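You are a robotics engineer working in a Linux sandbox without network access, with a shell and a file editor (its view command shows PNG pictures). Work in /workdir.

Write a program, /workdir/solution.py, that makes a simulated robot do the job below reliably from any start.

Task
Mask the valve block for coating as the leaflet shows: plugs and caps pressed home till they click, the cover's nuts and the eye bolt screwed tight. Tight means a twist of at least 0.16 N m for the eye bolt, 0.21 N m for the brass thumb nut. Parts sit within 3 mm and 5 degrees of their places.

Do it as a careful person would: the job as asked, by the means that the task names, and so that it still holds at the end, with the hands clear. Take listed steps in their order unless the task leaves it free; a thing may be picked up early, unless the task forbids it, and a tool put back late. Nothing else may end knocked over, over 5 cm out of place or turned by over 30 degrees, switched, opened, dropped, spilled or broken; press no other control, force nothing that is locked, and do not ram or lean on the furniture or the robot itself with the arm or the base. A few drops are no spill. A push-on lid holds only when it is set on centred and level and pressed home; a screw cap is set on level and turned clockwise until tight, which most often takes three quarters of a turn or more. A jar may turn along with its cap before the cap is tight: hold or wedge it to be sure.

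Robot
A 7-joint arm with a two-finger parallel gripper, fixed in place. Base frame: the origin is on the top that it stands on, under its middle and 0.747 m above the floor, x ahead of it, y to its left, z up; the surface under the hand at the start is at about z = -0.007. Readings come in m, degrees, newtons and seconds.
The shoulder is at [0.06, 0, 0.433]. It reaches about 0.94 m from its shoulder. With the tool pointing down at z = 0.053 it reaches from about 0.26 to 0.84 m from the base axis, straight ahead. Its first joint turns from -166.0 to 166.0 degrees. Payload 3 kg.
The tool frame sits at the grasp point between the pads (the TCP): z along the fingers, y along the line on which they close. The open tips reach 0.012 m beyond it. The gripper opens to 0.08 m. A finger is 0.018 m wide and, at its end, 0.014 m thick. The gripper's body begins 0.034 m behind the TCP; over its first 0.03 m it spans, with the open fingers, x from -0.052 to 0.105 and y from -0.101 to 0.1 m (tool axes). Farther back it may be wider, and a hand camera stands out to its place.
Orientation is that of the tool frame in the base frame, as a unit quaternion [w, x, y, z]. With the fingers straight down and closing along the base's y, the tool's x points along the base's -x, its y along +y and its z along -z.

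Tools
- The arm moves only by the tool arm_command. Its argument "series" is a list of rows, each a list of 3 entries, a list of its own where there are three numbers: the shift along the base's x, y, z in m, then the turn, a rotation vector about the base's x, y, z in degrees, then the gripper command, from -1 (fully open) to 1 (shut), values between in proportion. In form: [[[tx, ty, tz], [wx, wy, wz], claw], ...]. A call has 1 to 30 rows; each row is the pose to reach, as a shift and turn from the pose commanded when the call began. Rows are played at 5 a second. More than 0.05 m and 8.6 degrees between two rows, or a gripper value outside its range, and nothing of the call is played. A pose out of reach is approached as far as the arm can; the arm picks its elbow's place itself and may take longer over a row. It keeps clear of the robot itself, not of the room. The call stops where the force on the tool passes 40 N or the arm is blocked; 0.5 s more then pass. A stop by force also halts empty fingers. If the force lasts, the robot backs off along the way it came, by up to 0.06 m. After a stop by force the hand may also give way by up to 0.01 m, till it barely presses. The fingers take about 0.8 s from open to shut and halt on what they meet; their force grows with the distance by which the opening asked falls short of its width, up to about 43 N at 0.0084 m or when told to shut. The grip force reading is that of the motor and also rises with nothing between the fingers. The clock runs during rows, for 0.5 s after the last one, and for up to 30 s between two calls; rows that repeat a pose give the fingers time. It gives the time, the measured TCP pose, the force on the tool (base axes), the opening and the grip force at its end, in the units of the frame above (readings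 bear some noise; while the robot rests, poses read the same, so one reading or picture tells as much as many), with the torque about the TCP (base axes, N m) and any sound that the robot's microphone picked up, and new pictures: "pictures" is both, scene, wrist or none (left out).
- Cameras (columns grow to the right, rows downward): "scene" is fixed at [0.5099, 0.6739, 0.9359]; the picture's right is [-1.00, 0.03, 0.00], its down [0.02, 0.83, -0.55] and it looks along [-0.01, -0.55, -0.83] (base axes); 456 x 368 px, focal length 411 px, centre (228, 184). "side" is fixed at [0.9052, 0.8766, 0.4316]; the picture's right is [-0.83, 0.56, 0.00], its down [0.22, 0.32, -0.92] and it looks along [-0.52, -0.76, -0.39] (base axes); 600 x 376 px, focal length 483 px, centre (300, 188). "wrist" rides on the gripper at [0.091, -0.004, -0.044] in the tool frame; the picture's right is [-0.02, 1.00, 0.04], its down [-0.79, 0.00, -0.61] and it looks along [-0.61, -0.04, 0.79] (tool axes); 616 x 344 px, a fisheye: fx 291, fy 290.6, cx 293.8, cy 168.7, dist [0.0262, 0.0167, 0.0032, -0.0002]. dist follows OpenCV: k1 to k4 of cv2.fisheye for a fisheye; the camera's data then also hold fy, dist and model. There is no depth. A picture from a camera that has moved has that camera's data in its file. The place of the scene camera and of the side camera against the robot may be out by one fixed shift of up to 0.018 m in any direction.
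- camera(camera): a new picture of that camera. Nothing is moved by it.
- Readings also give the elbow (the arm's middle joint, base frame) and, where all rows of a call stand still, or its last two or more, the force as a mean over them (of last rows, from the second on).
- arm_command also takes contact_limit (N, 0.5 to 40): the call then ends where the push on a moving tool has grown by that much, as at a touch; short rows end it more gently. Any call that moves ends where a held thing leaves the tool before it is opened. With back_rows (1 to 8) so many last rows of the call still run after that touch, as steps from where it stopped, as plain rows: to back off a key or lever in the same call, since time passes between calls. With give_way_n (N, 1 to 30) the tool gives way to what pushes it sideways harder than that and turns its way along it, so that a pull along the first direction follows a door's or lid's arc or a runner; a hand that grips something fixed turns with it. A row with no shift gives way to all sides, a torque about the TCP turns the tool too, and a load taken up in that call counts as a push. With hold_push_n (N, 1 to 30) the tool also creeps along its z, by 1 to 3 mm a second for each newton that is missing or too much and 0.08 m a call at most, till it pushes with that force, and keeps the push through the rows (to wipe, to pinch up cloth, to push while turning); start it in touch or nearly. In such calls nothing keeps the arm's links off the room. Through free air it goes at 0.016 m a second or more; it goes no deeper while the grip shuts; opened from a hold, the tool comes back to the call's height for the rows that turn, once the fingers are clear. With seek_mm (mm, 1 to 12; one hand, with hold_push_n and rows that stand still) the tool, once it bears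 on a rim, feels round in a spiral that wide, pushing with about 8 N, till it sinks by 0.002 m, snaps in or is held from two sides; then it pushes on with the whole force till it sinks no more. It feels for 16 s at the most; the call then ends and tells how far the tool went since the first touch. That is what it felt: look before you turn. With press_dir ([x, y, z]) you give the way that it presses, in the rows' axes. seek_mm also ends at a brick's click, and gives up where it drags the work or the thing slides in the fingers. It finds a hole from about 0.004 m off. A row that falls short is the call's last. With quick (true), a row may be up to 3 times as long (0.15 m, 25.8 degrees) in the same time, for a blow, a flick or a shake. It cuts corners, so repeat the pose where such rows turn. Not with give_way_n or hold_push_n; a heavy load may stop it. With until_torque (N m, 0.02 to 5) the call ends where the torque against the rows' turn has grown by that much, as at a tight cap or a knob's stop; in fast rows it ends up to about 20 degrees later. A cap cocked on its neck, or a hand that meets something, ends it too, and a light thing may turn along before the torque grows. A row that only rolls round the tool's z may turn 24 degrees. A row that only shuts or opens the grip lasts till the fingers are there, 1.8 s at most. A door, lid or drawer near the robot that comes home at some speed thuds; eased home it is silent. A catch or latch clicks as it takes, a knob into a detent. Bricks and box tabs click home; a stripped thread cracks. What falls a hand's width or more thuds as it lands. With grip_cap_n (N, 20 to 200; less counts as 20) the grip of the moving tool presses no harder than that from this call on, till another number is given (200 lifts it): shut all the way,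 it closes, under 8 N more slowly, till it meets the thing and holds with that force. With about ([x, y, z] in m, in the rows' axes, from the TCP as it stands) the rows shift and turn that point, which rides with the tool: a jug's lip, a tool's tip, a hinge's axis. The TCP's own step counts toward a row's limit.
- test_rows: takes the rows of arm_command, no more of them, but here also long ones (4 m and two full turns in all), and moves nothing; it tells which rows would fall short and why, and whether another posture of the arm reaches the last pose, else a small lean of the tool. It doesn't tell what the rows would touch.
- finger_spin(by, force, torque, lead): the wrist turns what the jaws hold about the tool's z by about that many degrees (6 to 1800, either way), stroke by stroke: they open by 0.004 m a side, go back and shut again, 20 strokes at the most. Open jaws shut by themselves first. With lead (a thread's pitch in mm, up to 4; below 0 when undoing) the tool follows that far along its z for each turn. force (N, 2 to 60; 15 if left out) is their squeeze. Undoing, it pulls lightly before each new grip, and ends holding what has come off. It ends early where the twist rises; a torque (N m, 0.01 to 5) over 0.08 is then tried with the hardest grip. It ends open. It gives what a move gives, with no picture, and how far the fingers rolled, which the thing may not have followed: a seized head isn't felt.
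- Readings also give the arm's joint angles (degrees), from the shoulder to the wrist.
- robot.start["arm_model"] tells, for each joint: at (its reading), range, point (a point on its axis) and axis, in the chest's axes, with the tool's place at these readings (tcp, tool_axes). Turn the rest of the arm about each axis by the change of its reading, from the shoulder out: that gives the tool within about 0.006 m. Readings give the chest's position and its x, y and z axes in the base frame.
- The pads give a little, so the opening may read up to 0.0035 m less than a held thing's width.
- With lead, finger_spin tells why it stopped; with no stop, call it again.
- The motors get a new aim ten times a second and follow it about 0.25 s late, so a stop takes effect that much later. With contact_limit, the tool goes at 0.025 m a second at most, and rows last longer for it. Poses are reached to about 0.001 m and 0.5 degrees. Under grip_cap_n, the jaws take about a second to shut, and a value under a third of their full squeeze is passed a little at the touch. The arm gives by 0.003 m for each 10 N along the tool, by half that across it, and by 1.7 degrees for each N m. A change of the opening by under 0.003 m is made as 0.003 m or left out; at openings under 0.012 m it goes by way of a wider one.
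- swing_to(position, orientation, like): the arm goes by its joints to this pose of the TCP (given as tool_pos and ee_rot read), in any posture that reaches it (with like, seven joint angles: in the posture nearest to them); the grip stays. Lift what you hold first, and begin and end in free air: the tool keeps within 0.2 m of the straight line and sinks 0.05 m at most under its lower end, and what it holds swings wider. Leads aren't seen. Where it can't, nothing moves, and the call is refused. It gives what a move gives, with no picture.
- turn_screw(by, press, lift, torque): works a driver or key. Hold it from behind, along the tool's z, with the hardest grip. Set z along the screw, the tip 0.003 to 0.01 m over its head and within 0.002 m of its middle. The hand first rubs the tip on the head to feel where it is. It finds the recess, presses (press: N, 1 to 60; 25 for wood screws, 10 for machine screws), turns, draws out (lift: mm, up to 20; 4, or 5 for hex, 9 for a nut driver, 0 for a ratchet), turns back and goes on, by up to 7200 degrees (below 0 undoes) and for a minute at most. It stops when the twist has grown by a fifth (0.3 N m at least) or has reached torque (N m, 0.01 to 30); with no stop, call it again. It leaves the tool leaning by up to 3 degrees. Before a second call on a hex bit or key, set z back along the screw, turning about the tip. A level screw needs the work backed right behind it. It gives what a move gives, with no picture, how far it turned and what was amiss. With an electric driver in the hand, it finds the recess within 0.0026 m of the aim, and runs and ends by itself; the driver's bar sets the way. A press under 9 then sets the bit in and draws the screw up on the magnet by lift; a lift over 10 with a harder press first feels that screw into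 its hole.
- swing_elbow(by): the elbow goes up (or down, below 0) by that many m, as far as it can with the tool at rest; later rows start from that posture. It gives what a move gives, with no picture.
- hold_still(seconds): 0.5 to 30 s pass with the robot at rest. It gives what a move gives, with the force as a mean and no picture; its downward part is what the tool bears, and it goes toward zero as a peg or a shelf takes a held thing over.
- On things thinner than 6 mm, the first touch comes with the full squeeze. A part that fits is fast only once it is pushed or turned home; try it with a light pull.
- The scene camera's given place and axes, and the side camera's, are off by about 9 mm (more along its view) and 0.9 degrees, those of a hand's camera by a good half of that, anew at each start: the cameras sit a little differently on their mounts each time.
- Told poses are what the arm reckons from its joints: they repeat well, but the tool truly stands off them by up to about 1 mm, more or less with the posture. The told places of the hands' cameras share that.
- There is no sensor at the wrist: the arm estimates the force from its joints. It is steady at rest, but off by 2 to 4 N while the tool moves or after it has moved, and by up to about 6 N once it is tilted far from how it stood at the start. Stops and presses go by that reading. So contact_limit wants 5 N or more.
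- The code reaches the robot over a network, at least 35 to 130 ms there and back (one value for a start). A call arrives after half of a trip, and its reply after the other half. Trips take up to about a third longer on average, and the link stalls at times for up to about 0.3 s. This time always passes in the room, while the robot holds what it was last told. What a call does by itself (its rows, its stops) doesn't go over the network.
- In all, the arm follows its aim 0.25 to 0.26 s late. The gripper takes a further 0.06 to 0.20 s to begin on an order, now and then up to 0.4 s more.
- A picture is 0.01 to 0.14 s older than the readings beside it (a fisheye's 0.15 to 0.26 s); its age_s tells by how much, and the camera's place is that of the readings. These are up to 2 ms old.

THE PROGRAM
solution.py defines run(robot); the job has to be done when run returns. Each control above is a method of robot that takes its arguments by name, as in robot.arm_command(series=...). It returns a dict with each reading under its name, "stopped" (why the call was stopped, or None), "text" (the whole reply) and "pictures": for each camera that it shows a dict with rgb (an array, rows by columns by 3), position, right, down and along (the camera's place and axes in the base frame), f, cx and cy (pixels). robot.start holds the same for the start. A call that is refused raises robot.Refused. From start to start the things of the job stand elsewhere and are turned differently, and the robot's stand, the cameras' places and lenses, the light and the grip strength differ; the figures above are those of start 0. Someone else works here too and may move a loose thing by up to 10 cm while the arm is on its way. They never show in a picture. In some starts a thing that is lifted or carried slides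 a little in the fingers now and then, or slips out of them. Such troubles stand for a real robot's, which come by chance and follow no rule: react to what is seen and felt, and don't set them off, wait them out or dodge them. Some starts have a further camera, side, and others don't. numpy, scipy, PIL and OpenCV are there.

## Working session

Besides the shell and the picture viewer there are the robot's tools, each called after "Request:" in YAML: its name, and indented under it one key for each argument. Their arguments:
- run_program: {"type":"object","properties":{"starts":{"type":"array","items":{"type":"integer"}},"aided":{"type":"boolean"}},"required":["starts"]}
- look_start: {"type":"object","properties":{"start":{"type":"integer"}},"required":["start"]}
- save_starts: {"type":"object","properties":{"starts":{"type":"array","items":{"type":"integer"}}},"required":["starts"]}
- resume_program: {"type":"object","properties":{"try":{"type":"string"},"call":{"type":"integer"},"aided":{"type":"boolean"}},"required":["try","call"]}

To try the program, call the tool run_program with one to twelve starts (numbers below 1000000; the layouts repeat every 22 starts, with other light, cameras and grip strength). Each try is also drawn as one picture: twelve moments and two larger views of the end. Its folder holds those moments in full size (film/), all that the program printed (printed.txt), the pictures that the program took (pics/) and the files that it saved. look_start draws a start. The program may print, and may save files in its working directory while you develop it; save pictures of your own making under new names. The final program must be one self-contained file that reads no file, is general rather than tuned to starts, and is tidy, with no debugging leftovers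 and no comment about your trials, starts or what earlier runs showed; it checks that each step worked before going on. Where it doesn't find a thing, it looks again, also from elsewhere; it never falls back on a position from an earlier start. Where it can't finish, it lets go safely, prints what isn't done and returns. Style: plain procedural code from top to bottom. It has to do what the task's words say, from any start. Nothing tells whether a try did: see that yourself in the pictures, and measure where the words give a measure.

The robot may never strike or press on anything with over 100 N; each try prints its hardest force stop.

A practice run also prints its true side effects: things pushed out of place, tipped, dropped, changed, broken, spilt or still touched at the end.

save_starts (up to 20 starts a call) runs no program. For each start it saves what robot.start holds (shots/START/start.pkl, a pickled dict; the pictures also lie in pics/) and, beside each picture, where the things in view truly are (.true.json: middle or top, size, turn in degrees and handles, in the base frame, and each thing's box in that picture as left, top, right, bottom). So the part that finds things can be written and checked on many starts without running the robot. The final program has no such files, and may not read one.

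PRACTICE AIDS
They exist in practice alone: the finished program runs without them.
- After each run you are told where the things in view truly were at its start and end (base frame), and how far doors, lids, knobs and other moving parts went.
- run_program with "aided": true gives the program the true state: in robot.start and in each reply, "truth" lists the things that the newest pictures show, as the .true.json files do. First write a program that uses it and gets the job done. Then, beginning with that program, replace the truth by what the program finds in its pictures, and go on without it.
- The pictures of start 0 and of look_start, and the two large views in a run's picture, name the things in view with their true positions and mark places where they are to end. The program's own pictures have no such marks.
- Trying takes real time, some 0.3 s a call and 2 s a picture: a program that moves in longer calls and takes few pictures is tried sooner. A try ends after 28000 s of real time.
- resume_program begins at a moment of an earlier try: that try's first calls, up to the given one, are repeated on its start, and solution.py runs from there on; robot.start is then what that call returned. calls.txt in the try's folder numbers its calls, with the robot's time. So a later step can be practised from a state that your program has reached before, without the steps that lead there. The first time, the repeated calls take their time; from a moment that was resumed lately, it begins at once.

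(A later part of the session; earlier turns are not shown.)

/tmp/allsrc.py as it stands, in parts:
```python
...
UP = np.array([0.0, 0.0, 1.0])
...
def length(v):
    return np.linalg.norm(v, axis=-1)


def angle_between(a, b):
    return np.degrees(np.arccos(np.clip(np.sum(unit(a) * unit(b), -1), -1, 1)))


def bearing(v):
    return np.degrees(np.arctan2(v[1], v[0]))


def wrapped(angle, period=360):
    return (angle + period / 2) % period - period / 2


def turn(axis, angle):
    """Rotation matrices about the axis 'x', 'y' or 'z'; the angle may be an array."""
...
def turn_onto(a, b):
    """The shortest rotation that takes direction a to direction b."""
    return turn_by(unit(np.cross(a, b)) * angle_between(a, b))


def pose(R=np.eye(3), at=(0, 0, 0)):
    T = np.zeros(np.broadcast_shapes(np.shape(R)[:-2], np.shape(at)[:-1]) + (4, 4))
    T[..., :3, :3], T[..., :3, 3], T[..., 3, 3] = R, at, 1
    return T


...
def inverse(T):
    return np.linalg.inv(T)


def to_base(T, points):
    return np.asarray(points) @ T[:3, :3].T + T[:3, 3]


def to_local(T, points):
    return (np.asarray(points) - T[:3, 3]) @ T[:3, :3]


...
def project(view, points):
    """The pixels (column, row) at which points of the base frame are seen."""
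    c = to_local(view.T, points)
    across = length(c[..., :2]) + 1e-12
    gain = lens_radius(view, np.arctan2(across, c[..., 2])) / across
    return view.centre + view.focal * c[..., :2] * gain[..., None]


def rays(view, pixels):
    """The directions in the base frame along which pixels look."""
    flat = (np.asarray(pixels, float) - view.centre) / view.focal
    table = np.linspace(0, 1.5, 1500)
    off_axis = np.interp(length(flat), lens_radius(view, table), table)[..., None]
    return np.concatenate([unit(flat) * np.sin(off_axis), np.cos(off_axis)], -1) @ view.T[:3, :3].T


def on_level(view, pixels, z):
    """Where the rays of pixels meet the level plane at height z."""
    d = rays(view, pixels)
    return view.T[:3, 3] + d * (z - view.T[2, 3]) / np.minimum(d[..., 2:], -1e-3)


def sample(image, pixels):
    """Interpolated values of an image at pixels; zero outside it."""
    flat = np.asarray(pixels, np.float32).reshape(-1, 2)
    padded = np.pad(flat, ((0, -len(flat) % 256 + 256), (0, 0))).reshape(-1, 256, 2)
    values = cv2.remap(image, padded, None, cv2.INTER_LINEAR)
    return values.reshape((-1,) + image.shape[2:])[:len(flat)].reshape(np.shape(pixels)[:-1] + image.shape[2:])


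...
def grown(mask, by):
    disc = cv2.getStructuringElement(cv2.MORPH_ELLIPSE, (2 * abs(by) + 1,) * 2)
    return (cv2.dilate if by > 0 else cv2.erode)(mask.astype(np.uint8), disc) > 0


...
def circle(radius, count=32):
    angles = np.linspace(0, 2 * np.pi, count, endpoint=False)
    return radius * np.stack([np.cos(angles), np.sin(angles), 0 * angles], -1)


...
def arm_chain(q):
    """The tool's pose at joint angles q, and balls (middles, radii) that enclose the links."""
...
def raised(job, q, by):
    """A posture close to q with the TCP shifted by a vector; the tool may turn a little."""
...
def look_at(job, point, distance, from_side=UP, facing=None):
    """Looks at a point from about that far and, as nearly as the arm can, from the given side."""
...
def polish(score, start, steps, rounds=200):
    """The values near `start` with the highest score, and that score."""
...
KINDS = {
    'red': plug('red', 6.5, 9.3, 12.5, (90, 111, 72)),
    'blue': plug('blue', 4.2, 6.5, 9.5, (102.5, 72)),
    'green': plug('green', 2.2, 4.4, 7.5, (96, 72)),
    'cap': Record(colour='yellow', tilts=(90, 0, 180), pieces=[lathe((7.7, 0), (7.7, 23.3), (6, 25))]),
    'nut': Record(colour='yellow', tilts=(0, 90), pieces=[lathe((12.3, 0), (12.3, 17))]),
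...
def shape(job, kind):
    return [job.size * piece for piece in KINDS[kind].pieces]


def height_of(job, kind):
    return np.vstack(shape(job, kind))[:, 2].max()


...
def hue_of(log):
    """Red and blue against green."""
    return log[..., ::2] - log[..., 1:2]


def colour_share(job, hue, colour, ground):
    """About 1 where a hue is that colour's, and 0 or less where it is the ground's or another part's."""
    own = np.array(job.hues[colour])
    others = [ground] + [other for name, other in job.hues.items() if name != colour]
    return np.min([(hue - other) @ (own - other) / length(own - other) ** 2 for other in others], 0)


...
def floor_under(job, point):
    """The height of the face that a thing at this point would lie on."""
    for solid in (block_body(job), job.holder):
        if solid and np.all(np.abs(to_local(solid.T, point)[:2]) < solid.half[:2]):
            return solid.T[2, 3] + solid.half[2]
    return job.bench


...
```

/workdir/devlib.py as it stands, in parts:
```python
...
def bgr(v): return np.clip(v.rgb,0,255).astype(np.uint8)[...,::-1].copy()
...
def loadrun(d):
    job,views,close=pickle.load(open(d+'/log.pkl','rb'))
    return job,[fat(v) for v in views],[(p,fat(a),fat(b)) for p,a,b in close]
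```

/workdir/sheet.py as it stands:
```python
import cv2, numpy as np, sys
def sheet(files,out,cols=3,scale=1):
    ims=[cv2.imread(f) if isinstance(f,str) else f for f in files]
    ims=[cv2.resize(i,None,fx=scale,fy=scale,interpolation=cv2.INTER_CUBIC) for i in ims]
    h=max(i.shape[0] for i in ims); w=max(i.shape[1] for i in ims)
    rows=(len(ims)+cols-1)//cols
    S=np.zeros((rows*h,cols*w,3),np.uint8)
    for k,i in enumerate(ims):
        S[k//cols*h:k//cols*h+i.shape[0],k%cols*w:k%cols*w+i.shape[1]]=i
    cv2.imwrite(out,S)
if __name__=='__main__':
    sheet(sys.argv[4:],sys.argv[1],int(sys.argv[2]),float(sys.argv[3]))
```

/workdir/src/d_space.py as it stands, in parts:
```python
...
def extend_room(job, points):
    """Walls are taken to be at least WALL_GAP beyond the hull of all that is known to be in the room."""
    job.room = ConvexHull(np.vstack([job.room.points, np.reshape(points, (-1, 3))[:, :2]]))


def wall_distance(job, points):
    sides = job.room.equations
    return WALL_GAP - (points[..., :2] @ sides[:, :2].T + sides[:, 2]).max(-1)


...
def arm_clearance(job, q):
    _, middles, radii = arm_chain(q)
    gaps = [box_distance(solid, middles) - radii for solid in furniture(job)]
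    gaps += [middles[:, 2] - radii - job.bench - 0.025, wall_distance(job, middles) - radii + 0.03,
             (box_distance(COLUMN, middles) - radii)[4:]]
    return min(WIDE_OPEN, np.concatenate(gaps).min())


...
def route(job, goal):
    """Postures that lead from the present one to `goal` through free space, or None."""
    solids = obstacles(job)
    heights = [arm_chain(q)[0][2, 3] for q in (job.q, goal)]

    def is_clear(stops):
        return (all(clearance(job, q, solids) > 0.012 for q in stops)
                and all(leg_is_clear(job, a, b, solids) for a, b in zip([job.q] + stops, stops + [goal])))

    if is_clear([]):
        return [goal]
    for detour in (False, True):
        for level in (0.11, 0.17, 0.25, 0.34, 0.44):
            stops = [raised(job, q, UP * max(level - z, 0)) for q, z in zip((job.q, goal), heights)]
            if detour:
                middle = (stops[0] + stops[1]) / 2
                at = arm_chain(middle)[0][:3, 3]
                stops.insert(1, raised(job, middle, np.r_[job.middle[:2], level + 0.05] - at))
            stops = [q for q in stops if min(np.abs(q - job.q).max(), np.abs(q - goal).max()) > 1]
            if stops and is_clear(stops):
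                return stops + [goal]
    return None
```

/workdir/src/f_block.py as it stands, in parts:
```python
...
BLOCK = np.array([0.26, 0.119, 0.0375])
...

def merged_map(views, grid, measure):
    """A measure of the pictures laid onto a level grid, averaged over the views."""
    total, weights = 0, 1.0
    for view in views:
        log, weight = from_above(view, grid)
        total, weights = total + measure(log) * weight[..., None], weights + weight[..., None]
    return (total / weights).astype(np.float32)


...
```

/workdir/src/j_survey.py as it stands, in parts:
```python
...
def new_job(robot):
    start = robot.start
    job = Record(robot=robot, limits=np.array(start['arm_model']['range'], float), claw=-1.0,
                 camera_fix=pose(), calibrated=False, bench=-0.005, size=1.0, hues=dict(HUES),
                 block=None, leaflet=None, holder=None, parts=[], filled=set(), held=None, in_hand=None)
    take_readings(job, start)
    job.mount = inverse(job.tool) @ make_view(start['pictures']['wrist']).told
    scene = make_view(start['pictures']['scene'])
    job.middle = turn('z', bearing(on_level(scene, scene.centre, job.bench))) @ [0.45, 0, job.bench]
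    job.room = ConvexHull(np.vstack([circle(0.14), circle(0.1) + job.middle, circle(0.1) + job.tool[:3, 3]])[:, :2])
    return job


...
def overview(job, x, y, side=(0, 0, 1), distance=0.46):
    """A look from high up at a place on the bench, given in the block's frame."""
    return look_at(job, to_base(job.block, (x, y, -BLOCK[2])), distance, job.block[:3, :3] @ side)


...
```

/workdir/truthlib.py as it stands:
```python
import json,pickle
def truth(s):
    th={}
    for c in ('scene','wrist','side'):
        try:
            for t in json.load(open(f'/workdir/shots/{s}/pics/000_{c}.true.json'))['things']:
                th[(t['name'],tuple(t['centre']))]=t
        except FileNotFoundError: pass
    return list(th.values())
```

```bash
cd /workdir && ls runs/009_start42 runs/009_start42/film; grep -n -B2 -A2 -i "block" runs/009_start42/calls.txt | head; python - <<'E'
from devlib import *
j,vs,close=loadrun('runs/009_start42')
for p,a,b in close[:4]:
    for v in (a,b):
        T=v.told@inverse(j.mount); print(p.kind,p.at,T[:3,3],T[:3,2],T[:3,0])
print(j.leaflet)
E
sed -n 38,62p runs/009_start42/calls.txt | tr '\n' ';'
```

```text
runs/009_start42:
calls.txt
film
film.png
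log.pkl
pics
printed.txt
solution.py

runs/009_start42/film:
00_0s.png
01_15s.png
02_34s.png
03_45s.png
04_57s.png
05_78s.png
06_94s.png
07_113s.png
08_126s.png
09_141s.png
10_168s.png
11_183s.png
cap [0.701  0.5077 0.0062] [0.7074 0.4712 0.0487] [ 0.1088  0.6355 -0.7644] [0.1344 0.7525 0.6448]
cap [0.701  0.5077 0.0062] [0.6749 0.4895 0.0789] [ 0.2895 -0.1736 -0.9413] [ 0.5018  0.865  -0.0051]
blue [0.5583 0.467  0.0062] [0.5377 0.516  0.0644] [ 0.058  -0.3366 -0.9399] [ 0.1647 -0.9253  0.3416]
blue [0.5583 0.467  0.0062] [0.5461 0.4637 0.0613] [ 0.002   0.0027 -1.    ] [ 0.1753 -0.9845 -0.0023]
red [0.287  0.2449 0.0062] [0.3198 0.2877 0.0647] [-0.2565 -0.2192 -0.9414] [-0.7187 -0.608   0.3374]
red [0.287  0.2449 0.0062] [0.2787 0.2539 0.0611] [-0.004  -0.0007 -1.    ] [-0.7677 -0.6409  0.0035]
cap [0.5438 0.561  0.0062] [0.5115 0.5187 0.0645] [ 0.2598  0.2204 -0.9402] [0.7198 0.6048 0.3406]
cap [0.5438 0.561  0.0062] [0.5523 0.552  0.0615] [-0.0002  0.0015 -1.    ] [0.7649 0.6442 0.0008]
namespace(T=array([[-0.9663,  0.1476, -0.2108,  0.634 ],
       [-0.2573, -0.5543,  0.7916,  0.0681],
       [ 0.    ,  0.8192,  0.5736,  0.0822],
       [ 0.    ,  0.    ,  0.    ,  1.    ]]), half=array([0.2   , 0.1475, 0.06  ]))
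38 52.2 s hold_still;39 52.4 s camera;40 57.1 s swing_to;41 58.2 s hold_still;42 58.4 s camera;43 59.5 s swing_to;44 66.6 s swing_to;45 67.5 s swing_to;46 68.6 s hold_still;47 68.7 s camera;48 73.0 s swing_to;49 74.1 s hold_still;50 74.2 s camera;51 75.8 s swing_to;52 76.9 s hold_still;53 77.0 s camera;54 78.2 s swing_to;55 80.4 s swing_to;56 81.5 s swing_to;57 82.6 s hold_still;58 82.7 s camera;59 84.5 s swing_to;60 85.6 s hold_still;61 85.7 s camera;62 89.1 s swing_to;
```

View /workdir/runs/009_start42/film.png

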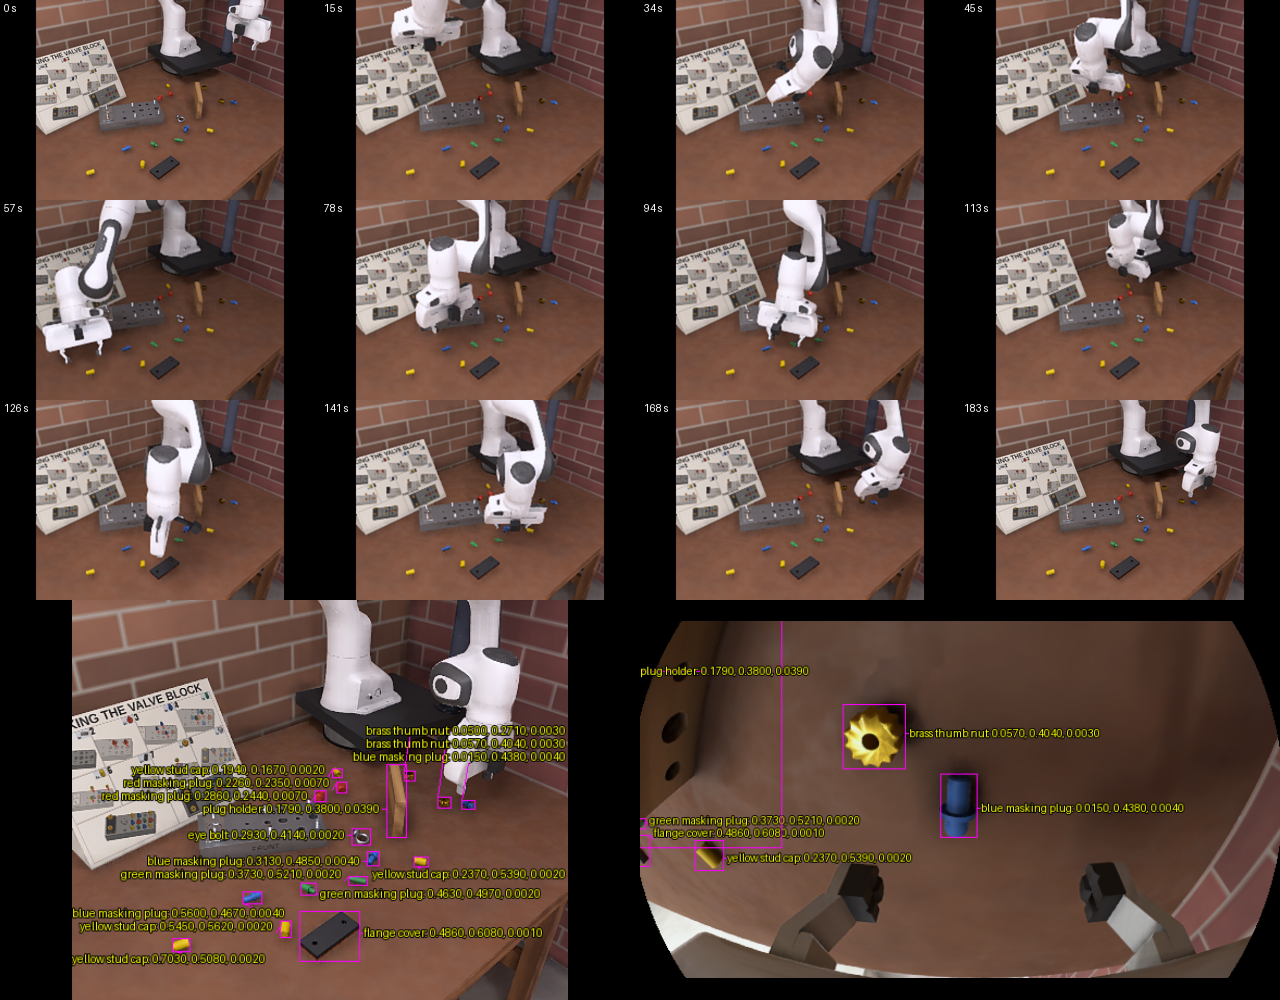

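```bash
cd /workdir && cat > solution.py <<'E'
def run(robot):
    print(robot.start['text'])
    robot.camera(camera='scene')
    try: robot.camera(camera='side')
    except Exception as e: print(e)
E
```

```text
(no output)
```

Request:
resume_program:
  try: "009_start42"
  call: 44

```text
start 42: the program ran to its end; ended at 67 s after 2 calls; force stops 0; side effects: none; picture: runs/010_start42/film.png
truly, at the start (base frame, m): flange cover middle [0.486, 0.608, 0.001], turned -77.0 degrees; red masking plug middle [0.226, 0.235, 0.007], turned 74.0 degrees; red masking plug middle [0.286, 0.244, 0.007], turned 37.0 degrees; blue masking plug middle [0.56, 0.467, 0.004], turned 32.0 degrees; blue masking plug middle [0.313, 0.485, 0.004], turned 52.0 degrees; blue masking plug middle [0.015, 0.438, 0.004], turned -128.0 degrees; green masking plug middle [0.373, 0.521, 0.002], turned -159.0 degrees; green masking plug middle [0.463, 0.497, 0.002], turned -14.0 degrees; yellow stud cap middle [0.237, 0.539, 0.002], turned -53.0 degrees; yellow stud cap middle [0.703, 0.508, 0.002], turned 175.0 degrees; yellow stud cap middle [0.545, 0.562, 0.002], turned -122.0 degrees; yellow stud cap middle [0.194, 0.167, 0.002], turned 82.0 degrees; brass thumb nut middle [0.057, 0.404, 0.003], turned -14.0 degrees; brass thumb nut middle [0.05, 0.271, 0.003], turned -178.0 degrees; eye bolt middle [0.293, 0.414, 0.002], turned -168.0 degrees; plug holder middle [0.179, 0.38, 0.039], turned -123.0 degrees
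truly, at the end (base frame, m): flange cover middle [0.486, 0.608, 0.001], turned -77.0 degrees; red masking plug middle [0.226, 0.235, 0.007], turned 74.0 degrees; red masking plug middle [0.286, 0.244, 0.007], turned 37.0 degrees; blue masking plug middle [0.56, 0.467, 0.004], turned 32.0 degrees; blue masking plug middle [0.313, 0.485, 0.004], turned 52.0 degrees; blue masking plug middle [0.015, 0.438, 0.004], turned -128.0 degrees; green masking plug middle [0.373, 0.521, 0.002], turned -159.0 degrees; green masking plug middle [0.463, 0.497, 0.002], turned -14.0 degrees; yellow stud cap middle [0.237, 0.539, 0.002], turned -53.0 degrees; yellow stud cap middle [0.703, 0.508, 0.002], turned 175.0 degrees; yellow stud cap middle [0.545, 0.562, 0.002], turned -122.0 degrees; yellow stud cap middle [0.194, 0.167, 0.002], turned 82.0 degrees; brass thumb nut middle [0.057, 0.404, 0.003], turned -14.0 degrees; brass thumb nut middle [0.05, 0.271, 0.003], turned -178.0 degrees; eye bolt middle [0.293, 0.414, 0.002], turned -168.0 degrees; valve block middle [0.465, 0.308, 0.028], turned 162.0 degrees
time_s: 66.6
tool_pos: [0.6746, 0.4894, 0.11]
ee_rot: [0.153, 0.855, 0.489, 0.08]
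wrist_force: [0.4, -1.1, -1.7]
wrist_torque: [0.12, -0.25, -0.06]
opening: 0.08
gripper_force: 0.0
joint angles: [42.4, 68.9, -1.2, 58.2, -23.8, 50.1, -182.5]
elbow: [0.3009, 0.218, 0.4701]
chest position: [-0.0, -0.0, 0.4331]
chest axes: [[1.0, 0.0, 0.0], [0.0, 1.0, 0.0], [0.0, 0.0, 1.0]]
```

```bash
cd /workdir && sed -n 58,80p runs/009_start42/calls.txt | tr '\n' ';'; ls runs/009_start42/pics | tr '\n' ' ' | cut -c1-900
```

```text
58 82.7 s camera;59 84.5 s swing_to;60 85.6 s hold_still;61 85.7 s camera;62 89.1 s swing_to;63 93.8 s swing_to;64 94.9 s hold_still;65 95.0 s camera;66 96.1 s swing_to;67 97.9 s swing_to;68 98.9 s swing_to;69 100.0 s hold_still;70 100.1 s camera;71 101.5 s swing_to;72 106.6 s swing_to;73 108.1 s swing_to;74 109.2 s hold_still;75 109.3 s camera;76 110.8 s swing_to;77 112.0 s hold_still;78 112.1 s camera;79 113.4 s swing_to;80 115.7 s swing_to;000_scene.json 000_scene.png 000_side.json 000_side.png 000_wrist.json 000_wrist.png 003_wrist.json 003_wrist.png 007_wrist.json 007_wrist.png 011_wrist.json 011_wrist.png 014_wrist.json 014_wrist.png 018_wrist.json 018_wrist.png 021_wrist.json 021_wrist.png 025_wrist.json 025_wrist.png 029_wrist.json 029_wrist.png 033_wrist.json 033_wrist.png 036_wrist.json 036_wrist.png 040_wrist.json 040_wrist.png 043_wrist.json 043_wrist.png 047_wrist.json 047_wrist.png 051_wrist.json 051_wrist.png 057_wrist.json 057_wrist.png 061_wrist.json 061_wrist.png 064_wrist.json 064_wrist.png 070_wrist.json 070_wrist.png 074_wrist.json 074_wrist.png 079_wrist.json 079_wrist.png 085_wrist.json 085_wrist.png 091_wrist.json 091_wrist.png 094_wrist.json 094_wrist.png 100_wrist.json 100_wrist.png 104_wrist.json 104_wrist.png 107_wrist.json 107_wrist.png 111_wrist.json 111_wrist.png 114_wrist.json 114_wrist.png 118
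```

```bash
cd /workdir && grep camera runs/009_start42/calls.txt | sed -n 18,23p; grep -c camera runs/009_start42/calls.txt
```

```text
58 82.7 s camera
61 85.7 s camera
65 95.0 s camera
70 100.1 s camera
75 109.3 s camera
78 112.1 s camera
41
```

Request:
resume_program:
  try: "009_start42"
  call: 71

```text
start 42: the program ran to its end; ended at 102 s after 2 calls; force stops 0; side effects: none; picture: runs/011_start42/film.png
truly, at the start (base frame, m): flange cover middle [0.486, 0.608, 0.001], turned -77.0 degrees; red masking plug middle [0.226, 0.235, 0.007], turned 74.0 degrees; red masking plug middle [0.286, 0.244, 0.007], turned 37.0 degrees; blue masking plug middle [0.56, 0.467, 0.004], turned 32.0 degrees; blue masking plug middle [0.313, 0.485, 0.004], turned 52.0 degrees; blue masking plug middle [0.015, 0.438, 0.004], turned -128.0 degrees; green masking plug middle [0.373, 0.521, 0.002], turned -159.0 degrees; green masking plug middle [0.463, 0.497, 0.002], turned -14.0 degrees; yellow stud cap middle [0.237, 0.539, 0.002], turned -53.0 degrees; yellow stud cap middle [0.703, 0.508, 0.002], turned 175.0 degrees; yellow stud cap middle [0.545, 0.562, 0.002], turned -122.0 degrees; yellow stud cap middle [0.194, 0.167, 0.002], turned 82.0 degrees; brass thumb nut middle [0.057, 0.404, 0.003], turned -14.0 degrees; brass thumb nut middle [0.05, 0.271, 0.003], turned -178.0 degrees; eye bolt middle [0.293, 0.414, 0.002], turned -168.0 degrees; plug holder middle [0.179, 0.38, 0.039], turned -123.0 degrees
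truly, at the end (base frame, m): flange cover middle [0.486, 0.608, 0.001], turned -77.0 degrees; red masking plug middle [0.226, 0.235, 0.007], turned 74.0 degrees; red masking plug middle [0.286, 0.244, 0.007], turned 37.0 degrees; blue masking plug middle [0.56, 0.467, 0.004], turned 32.0 degrees; blue masking plug middle [0.313, 0.485, 0.004], turned 52.0 degrees; blue masking plug middle [0.015, 0.438, 0.004], turned -128.0 degrees; green masking plug middle [0.373, 0.521, 0.002], turned -159.0 degrees; green masking plug middle [0.463, 0.497, 0.002], turned -14.0 degrees; yellow stud cap middle [0.237, 0.539, 0.002], turned -53.0 degrees; yellow stud cap middle [0.703, 0.508, 0.002], turned 175.0 degrees; yellow stud cap middle [0.545, 0.562, 0.002], turned -122.0 degrees; yellow stud cap middle [0.194, 0.167, 0.002], turned 82.0 degrees; brass thumb nut middle [0.057, 0.404, 0.003], turned -14.0 degrees; brass thumb nut middle [0.05, 0.271, 0.003], turned -178.0 degrees; eye bolt middle [0.293, 0.414, 0.002], turned -168.0 degrees; valve block middle [0.465, 0.308, 0.028], turned 162.0 degrees
time_s: 101.8
tool_pos: [0.5529, 0.5514, 0.1701]
ee_rot: [0.005, 0.939, 0.343, -0.004]
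wrist_force: [0.9, 0.8, -1.2]
wrist_torque: [0.01, 0.08, 0.03]
opening: 0.08
gripper_force: 0.0
joint angles: [44.3, 53.6, 5.4, 75.3, -6.0, 51.9, -168.8]
elbow: [0.2709, 0.217, 0.5541]
chest position: [-0.0, -0.0, 0.4331]
chest axes: [[1.0, 0.0, 0.0], [0.0, 1.0, 0.0], [0.0, 0.0, 1.0]]
hardest press of base, trunk or arm so far: 48 N
stops so far: 1
```

Request:
resume_program:
  try: "009_start42"
  call: 62

```text
start 42: the program ran to its end; ended at 90 s after 2 calls; force stops 0; side effects: none; picture: runs/012_start42/film.png
truly, at the start (base frame, m): flange cover middle [0.486, 0.608, 0.001], turned -77.0 degrees; red masking plug middle [0.226, 0.235, 0.007], turned 74.0 degrees; red masking plug middle [0.286, 0.244, 0.007], turned 37.0 degrees; blue masking plug middle [0.56, 0.467, 0.004], turned 32.0 degrees; blue masking plug middle [0.313, 0.485, 0.004], turned 52.0 degrees; blue masking plug middle [0.015, 0.438, 0.004], turned -128.0 degrees; green masking plug middle [0.373, 0.521, 0.002], turned -159.0 degrees; green masking plug middle [0.463, 0.497, 0.002], turned -14.0 degrees; yellow stud cap middle [0.237, 0.539, 0.002], turned -53.0 degrees; yellow stud cap middle [0.703, 0.508, 0.002], turned 175.0 degrees; yellow stud cap middle [0.545, 0.562, 0.002], turned -122.0 degrees; yellow stud cap middle [0.194, 0.167, 0.002], turned 82.0 degrees; brass thumb nut middle [0.057, 0.404, 0.003], turned -14.0 degrees; brass thumb nut middle [0.05, 0.271, 0.003], turned -178.0 degrees; eye bolt middle [0.293, 0.414, 0.002], turned -168.0 degrees; plug holder middle [0.179, 0.38, 0.039], turned -123.0 degrees
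truly, at the end (base frame, m): flange cover middle [0.486, 0.608, 0.001], turned -77.0 degrees; red masking plug middle [0.226, 0.235, 0.007], turned 74.0 degrees; red masking plug middle [0.286, 0.244, 0.007], turned 37.0 degrees; blue masking plug middle [0.56, 0.467, 0.004], turned 32.0 degrees; blue masking plug middle [0.313, 0.485, 0.004], turned 52.0 degrees; blue masking plug middle [0.015, 0.438, 0.004], turned -128.0 degrees; green masking plug middle [0.373, 0.521, 0.002], turned -159.0 degrees; green masking plug middle [0.463, 0.497, 0.002], turned -14.0 degrees; yellow stud cap middle [0.237, 0.539, 0.002], turned -53.0 degrees; yellow stud cap middle [0.703, 0.508, 0.002], turned 175.0 degrees; yellow stud cap middle [0.545, 0.562, 0.002], turned -122.0 degrees; yellow stud cap middle [0.194, 0.167, 0.002], turned 82.0 degrees; brass thumb nut middle [0.057, 0.404, 0.003], turned -14.0 degrees; brass thumb nut middle [0.05, 0.271, 0.003], turned -178.0 degrees; eye bolt middle [0.293, 0.414, 0.002], turned -168.0 degrees
time_s: 89.4
tool_pos: [0.3467, 0.3414, 0.5205]
ee_rot: [0.441, -0.297, 0.81, 0.246]
wrist_force: [0.8, -0.7, 2.9]
wrist_torque: [-0.18, 0.18, 0.09]
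opening: 0.08
gripper_force: 0.0
joint angles: [49.4, -36.3, 2.0, 167.6, 4.7, -11.9, 6.4]
elbow: [-0.0211, -0.09, 0.7361]
the forearm leant on something, up to 56 N
chest position: [-0.0001, -0.0, 0.4331]
chest axes: [[1.0, 0.0, 0.0001], [0.0, 1.0, -0.0002], [-0.0001, 0.0002, 1.0]]
hardest press of base, trunk or arm so far: 48 N
stops so far: 1
stopped: the arm was blocked (forearm on something outside); the commanded pose is now the measured one
```

```bash
cd /workdir && ls runs/012_start42/pics; python sheet.py v/a.png 2 1.5 $(ls runs/012_start42/pics/*png | tail -2)
```

```text
079_scene.json
079_scene.png
080_side.json
080_side.png
```

View /workdir/v/a.png

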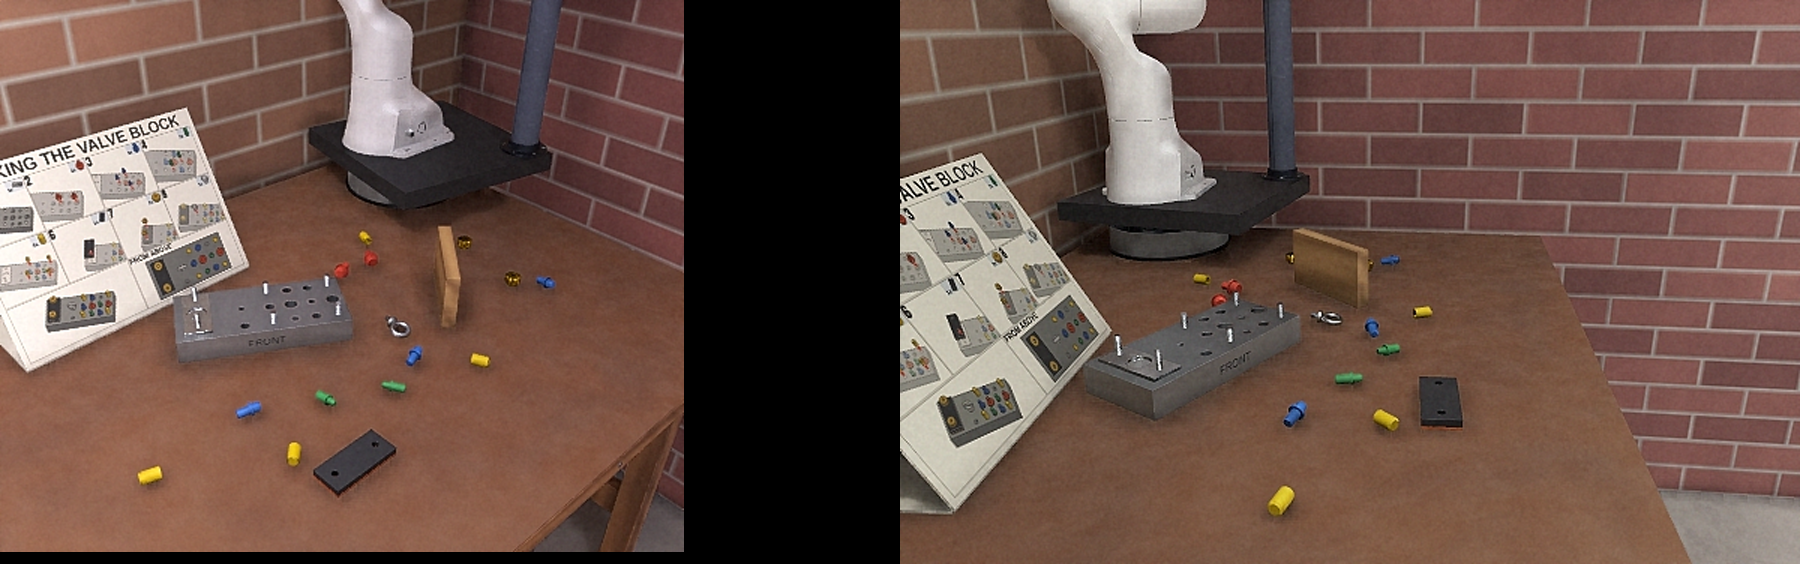

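```bash
cd /workdir && python - <<'E'
s=open('src/f_block.py').read()
a=s.index('HOLES = ');b=s.index('\n\n\ndef merged_map')
s=s[:a]+'''HOLES = [('red', 0.0463, 0, 0.0100), ('red', 0.1124, 0, 0.0100),
         ('blue', 0.0132, 0, 0.0071), ('blue', 0.0463, 0.0389, 0.0071), ('blue', 0.0793, -0.0389, 0.0071),
         ('green', 0.0793, 0, 0.005), ('green', 0.0463, -0.0389, 0.005),
         ('eye bolt', -0.0296, 0.0038, 0.0045),
         ('open', -0.0296, -0.0408, 0.0071), ('open', 0.0793, 0.0389, 0.0071)]
STUDS = [('cap', x, y, 0.004, 0.0198) for x in (0.0132, 0.1123) for y in (0.0408, -0.0408)]
STUDS += [('nut', -0.0975, y, 0.003, 0.0303) for y in (0.035, -0.035)]
FLANGE = ((-0.119, -0.0486, 0), (-0.0755, 0.0486, 0.0039))'''+s[b:]
open('src/f_block.py','w').write(s)
s=open('src/j_survey.py').read()
s=s.replace('''    job.room = ConvexHull(np.vstack([circle(0.14), circle(0.1) + job.middle, circle(0.1) + job.tool[:3, 3]])[:, :2])''','''    job.room = ConvexHull([(-0.08, 0), (-0.08, 0.09), (0.06, 0), (0.06, 0.09)])
    extend_room(job, [circle(0.1) + job.middle, circle(0.05) + job.tool[:3, 3]])''')
s=s.replace('''    return look_at(job, to_base(job.block, (x, y, -BLOCK[2])), distance, job.block[:3, :3] @ side)''','''    spot = to_base(job.block, (x, y, -BLOCK[2]))
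    spot[:2] *= max(1, 0.33 / length(spot[:2]))
    return look_at(job, spot, distance, job.block[:3, :3] @ side)''')
open('src/j_survey.py','w').write(s)
s=open('src/d_space.py').read()
s=s.replace('''    gaps += [middles[:, 2] - radii - job.bench - 0.025, wall_distance(job, middles) - radii + 0.03,''','''    gaps += [middles[:, 2] - radii - job.bench - 0.025, wall_distance(job, middles) - radii + 0.015,''')
a=s.index("    for detour in (False, True):")
s=s[:a]+'''    lifts = [[raised(job, q, UP * max(level - z, 0)) for q, z in zip((job.q, goal), heights)]
             for level in (0.11, 0.17, 0.24, 0.34)]
    ways = list(lifts)
    for first, last in lifts:
        for azimuth in ((first[0] + last[0]) / 2, bearing(job.middle)):
            homes = [np.array([azimuth, 5, 0, 142, 0, 33, q7]) for q7 in (first[6], last[6])]
            ways += [[first, np.mean(homes, 0), last], [first, *homes, last]]
    for stops in ways:
        stops = [q for q in stops if min(np.abs(q - job.q).max(), np.abs(q - goal).max()) > 1]
        if stops and is_clear(stops):
            return stops + [goal]
    return None


'''
open('src/d_space.py','w').write(s)
E
cat > src/i_fit.py <<'E'
# ---------------------------------------------------------------- a part's pose from its outline

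def close_up(view, middle, reach, half=110):
    """The part of a view around a point, as a camera without distortion would take it."""
    sight = middle - view.T[:3, 3]
    crop = Record(T=pose(turn_onto(view.T[:3, 2], sight) @ view.T[:3, :3], view.T[:3, 3]), fisheye=None,
                  focal=np.full(2, half * length(sight) / reach), centre=np.full(2, half - 0.5))
    pixels = np.stack(np.meshgrid(np.arange(2 * half), np.arange(2 * half)), -1)
    source = project(view, view.T[:3, 3] + rays(crop, pixels))
    crop.rgb, crop.log = sample(view.rgb, source), sample(view.log, source)
    crop.free = sample(view.free, source) > 0.99
    return crop


def part_crop(job, view, kind, middle):
    """A close-up with a vote for each pixel: 1 where it shows such a part, -1 where it does not."""
    colour = KINDS[kind].colour
    crop = close_up(view, middle, {'cover': 0.085, 'eye bolt': 0.045}.get(kind, 0.033))
    hue = hue_of(crop.log)
    if crop.free.mean() < 0.1:
        share = np.zeros(crop.free.shape)
    elif colour == 'grey':
        share = grey_share(job, crop, kind)
    else:
        share = colour_share(job, hue, colour, job.hues['bench'])
        share /= np.clip(np.percentile(share[crop.free], 97), 0.8, 2)
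    crop.votes = np.float32(np.clip((share - 0.42) * 6, -1, 1) * crop.free)
    return crop


def grey_share(job, crop, kind):
    """How much each pixel differs from the ground around it, towards grey or, for metal, in light."""
    hue, light = hue_of(crop.log), crop.log.mean(-1)
    ground = np.median(hue[crop.free], 0)
    share = colour_share(job, hue, 'grey', ground)
    share /= np.clip(np.percentile(share[crop.free], 97 if kind == 'eye bolt' else 92), 0.6, 2)
    if kind == 'eye bolt':
        share += 0.5 * np.clip(light - np.median(light[crop.free]), -1, 0.6)
    return share


def silhouette(crop, pieces, T):
    local = to_local(crop.T, to_base(T, np.vstack(pieces)))
    pixels = np.round(16 * (crop.centre + crop.focal * local[:, :2] / local[:, 2:])).astype(np.int32)
    mask = np.zeros(crop.free.shape, np.uint8)
    for corners in np.split(pixels, np.cumsum([len(piece) for piece in pieces])[:-1]):
        cv2.fillConvexPoly(mask, cv2.convexHull(corners), 1, shift=4)
    return mask


def overlap(crops, pieces, T):
    """How well the outline at a pose agrees with the votes, from 0 to 1."""
    common, joint = 0, 1.0
    for crop in crops:
        mask = silhouette(crop, pieces, T)
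        yes, no = np.array(cv2.mean(crop.split_votes, mask)[:2]) * cv2.countNonZero(mask)
        common, joint = common + yes, joint + crop.all_for + no
    return common / joint


def keep_patch(crop, middle):
    """Drops the votes for all but the large patch nearest to a point; gives that patch's middle pixel."""
    count, labels, stats, middles = cv2.connectedComponentsWithStats(np.uint8(grown(crop.votes > 0, 3)))
    away = length(middles - project(crop, middle))
    best = np.argmax(np.r_[0.1, stats[1:, 4] / (1 + (away[1:] / 40) ** 2)])
    crop.votes[(labels != best) & (crop.votes > 0)] = 0
    crop.split_votes = np.dstack([np.maximum(crop.votes, 0), np.maximum(-crop.votes, 0)])
    crop.all_for = crop.split_votes[..., 0].sum()
    return middles[best]


def resting_pose(job, kind, x, y, yaw, tilt, floor):
    """The pose of a part that rests on a floor with its middle over x, y."""
    R = turn('z', yaw) @ turn('x', tilt)
    middle = R[:, 2] * height_of(job, kind) / 2
    return pose(R, (x - middle[0], y - middle[1], floor - (np.vstack(shape(job, kind)) @ R[2]).min()))


def middle_of(job, kind, T):
    return to_base(T, UP * height_of(job, kind) / 2)


def fit_resting(job, views, kind, near):
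    """The ways in which a part may rest near a point, the likeliest first: a list of (overlap, pose)."""
    pieces, floor = shape(job, kind), floor_under(job, near)
    crops = [part_crop(job, view, kind, near) for view in views]
    pixels = [keep_patch(crop, near) for crop in crops]
    seen = on_level(crops[0], pixels[0], floor + 0.009)
    starts = []
    for tilt in KINDS[kind].tilts:
        span = 180 if kind == 'cover' else 360 if tilt % 180 else 1
        trials = []
        for yaw in range(0, span, 10):
            T = resting_pose(job, kind, seen[0], seen[1], yaw, tilt, floor)
            rows, columns = np.nonzero(silhouette(crops[0], pieces, T))
            if len(rows):
                x, y, _ = 2 * seen - on_level(crops[0], [columns.mean(), rows.mean()], seen[2])
                trials.append((overlap(crops, pieces, resting_pose(job, kind, x, y, yaw, tilt, floor)), x, y, yaw, tilt))
        trials.sort(reverse=True)
        starts += trials[:1] + [trial for trial in trials if abs(wrapped(trial[3] - trials[0][3])) > 120][:1]
    fits = []
    for _, x, y, yaw, tilt in sorted(starts, reverse=True)[:4]:
        found, score = polish(lambda p: overlap(crops, pieces, resting_pose(job, kind, *p, tilt, floor)),
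                              [x, y, yaw], [0.001, 0.001, 5], 90)
        fits.append((score, resting_pose(job, kind, *found, tilt, floor)))
    return sorted(fits, key=lambda fit: -fit[0]) or [(0, None)]


E
cat >> devlib.py <<'E'
def overlay(j,v,kind,T,at,votes=True):
    c=part_crop(j,v,kind,at); im=bgr(c); im=np.uint8(np.clip(im*min(2,110/(np.median(im.max(-1))+1)),0,255))
    if votes: cv2.drawContours(im,cv2.findContours(np.uint8(c.votes>0),1,1)[0],-1,(255,0,255),1)
    if T is not None:
        cv2.drawContours(im,cv2.findContours(silhouette(c,shape(j,kind),T),1,1)[0],-1,(255,255,255),1)
        cv2.circle(im,tuple(project(c,T[:3,3]).astype(int).tolist()),2,(0,255,255),-1)
    return im
NAMES={'red':'red','blu':'blue','gre':'green','yel':'cap','bra':'nut','eye':'eye bolt','fla':'cover'}
def text(im,t,y=14): cv2.putText(im,t,(3,y),0,.45,(255,255,255),1); return im
E
cat > t6.py <<'E'
from devlib import *
import re
want=sys.argv[1].split(','); ims=[]
print(arm_chain(np.array([0,5,0,142,0,33,0]))[0][:3,3])
for d in sorted(glob.glob('runs/00[89]_*')):
    if not os.path.exists(d+'/log.pkl'): continue
    j,vs,close=loadrun(d); s=int(d.split('start')[1])%22
    for p,a,b in close:
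        t=min(truth(s),key=lambda t:length(p.at-t['centre'])); kind=NAMES.get(t['name'][:3])
        if kind not in want: continue
        t0=time.time(); f=fit_resting(j,[a],kind,p.at); t0=time.time()-t0; T=f[0][1]
        g=fit_resting(j,[b],kind,p.at)
        other=[x[0] for x in f if angle_between(x[1][:3,2],T[:3,2])>5]+[0]
        print(s,kind,'%.2f %.2f | %.2f'%(f[0][0],other[0],g[0][0]),int(angle_between(T[:3,2],UP)),(1000*(middle_of(j,kind,T)-t['centre']))[:2].round(1),(1000*(middle_of(j,kind,T)-middle_of(j,kind,g[0][1])))[:2].round(1),angle_between(T[:3,2],g[0][1][:3,2]).round(1),'%.1fs'%t0)
        ims+=[text(overlay(j,a,kind,T,p.at),str(s)),overlay(j,b,kind,T,p.at)]
sheet(ims[::int(sys.argv[2])][:48],'v/a.png',8)
E
python t6.py red,blue,green 3
```

```text
[0.5361 0.     0.2565]
0 green 0.97 0.95 | 0.97 95 [-0.5  0.5] [0.2 0. ] 0.7 0.1s
0 green 0.96 0.94 | 0.95 95 [0.6 0.8] [-60.2  -3.1] 28.3 0.1s
0 blue 0.95 0.90 | 0.97 102 [-0.7 -0.3] [-0.5  0.3] 0.1 0.1s
0 blue 0.93 0.86 | 0.92 102 [ 0.1 -0.8] [-0.1  0.3] 0.1 0.1s
0 blue 0.93 0.91 | 0.94 102 [-0.2 -0. ] [ 0.4 -0. ] 0.1 0.1s
0 red 0.94 0.92 | 0.98 90 [-0.  -1.3] [0.4 0.9] 0.0 0.1s
0 red 0.96 0.92 | 0.97 90 [ 0.1 -1.1] [ 0.3 -0.1] 0.1 0.1s
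2 green 0.95 0.95 | 0.95 95 [ 0.2 -0.4] [-0.  -0.2] 0.4 0.1s
2 red 0.96 0.94 | 0.97 90 [-0.1  0.6] [-1.3 -0.4] 0.0 0.1s
2 red 0.94 0.92 | 0.97 90 [-0.1  0.2] [0.2 0.2] 0.0 0.1s
2 blue 0.97 0.90 | 0.94 102 [-0.2 -0.1] [0.5 0.7] 0.4 0.1s
2 green 0.96 0.95 | 0.95 95 [0.1 0.5] [-0.  -0.5] 0.9 0.1s
2 blue 0.97 0.92 | 0.95 102 [0.6 0.3] [-0.1 -0. ] 0.5 0.1s
2 blue 0.98 0.95 | 0.96 102 [ 0.3 -0. ] [0.3 0.1] 0.5 0.1s
13 blue 0.97 0.95 | 0.95 102 [0. 0.] [ 0.4 -0.3] 0.3 0.1s
13 red 0.96 0.95 | 0.96 90 [-0.3 -0.2] [1.3 0.2] 0.8 0.1s
13 green 0.97 0.95 | 0.95 95 [-0.8  0.2] [0.1 0.5] 1.5 0.1s
13 green 0.96 0.93 | 0.96 95 [ 0.8 -0.5] [-0.1 -0.2] 0.0 0.1s
13 red 0.96 0.95 | 0.96 90 [-0.9  0. ] [ 1.1 -0. ] 0.8 0.1s
13 blue 0.94 0.93 | 0.90 102 [-0.3 -0.6] [-0.4  0.4] 0.2 0.1s
13 blue 0.95 0.93 | 0.97 102 [-0.1  0.1] [-0.4  0.2] 0.3 0.1s
20 blue 0.95 0.93 | 0.93 102 [-0.3 -0.1] [-0.2  0.6] 0.6 0.1s
20 red 0.89 0.89 | 0.96 72 [1.  0.5] [0.7 0.9] 18.1 0.1s
20 red 0.91 0.90 | 0.93 72 [0.6 0.1] [ 0.2 -0.3] 18.1 0.1s
20 green 0.96 0.95 | 0.96 95 [-0.1  0.9] [ 1.1 -0.3] 0.4 0.1s
20 green 0.93 0.93 | 0.96 72 [0.1 0.2] [0.2 0.3] 24.0 0.1s
20 blue 0.95 0.93 | 0.91 102 [ 0.2 -0.1] [-0.3 -0.1] 0.7 0.1s
20 blue 0.96 0.95 | 0.90 102 [ 0.4 -0.5] [-0.4 -0.6] 0.6 0.1s
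1 blue 0.95 0.93 | 0.90 102 [-0.6  1.1] [-0.3 -0.4] 0.1 0.1s
1 green 0.92 0.90 | 0.96 95 [-1.   1.3] [-0.1  0.5] 1.2 0.1s
1 blue 0.96 0.93 | 0.99 102 [-0.6  1. ] [1.4 0.6] 0.3 0.1s
1 blue 0.96 0.93 | 0.97 102 [-0.8  0.7] [0.4 1.5] 0.1 0.1s
1 green 0.96 0.95 | 0.95 95 [-0.4  0.7] [1.  0.1] 0.3 0.1s
1 red 0.96 0.92 | 0.97 90 [-0.5  1.4] [0.6 0. ] 0.1 0.1s
1 red 0.93 0.93 | 0.97 90 [-0.1  0.9] [-0.9 -0. ] 2.8 0.1s
11 green 0.97 0.95 | 0.98 95 [-0.7  0.6] [1.1 0. ] 0.3 0.1s
11 blue 0.96 0.93 | 0.88 102 [-1.4  0.4] [1.1 0.8] 0.7 0.1s
11 red 0.96 0.91 | 0.97 90 [-0.1 -0.3] [ 0.9 -0.6] 0.8 0.1s
11 red 0.97 0.92 | 0.98 90 [-0.3  0.6] [1.2 0.8] 1.2 0.1s
11 blue 0.94 0.92 | 0.88 102 [-1.1 -0.4] [ 0.5 -0.3] 0.3 0.1s
11 green 0.95 0.94 | 0.94 95 [-1.  -1.2] [-1.2 -0.1] 0.6 0.1s
11 blue 0.94 0.91 | 0.96 102 [-0.9  0.2] [0.3 0.6] 1.6 0.1s
```

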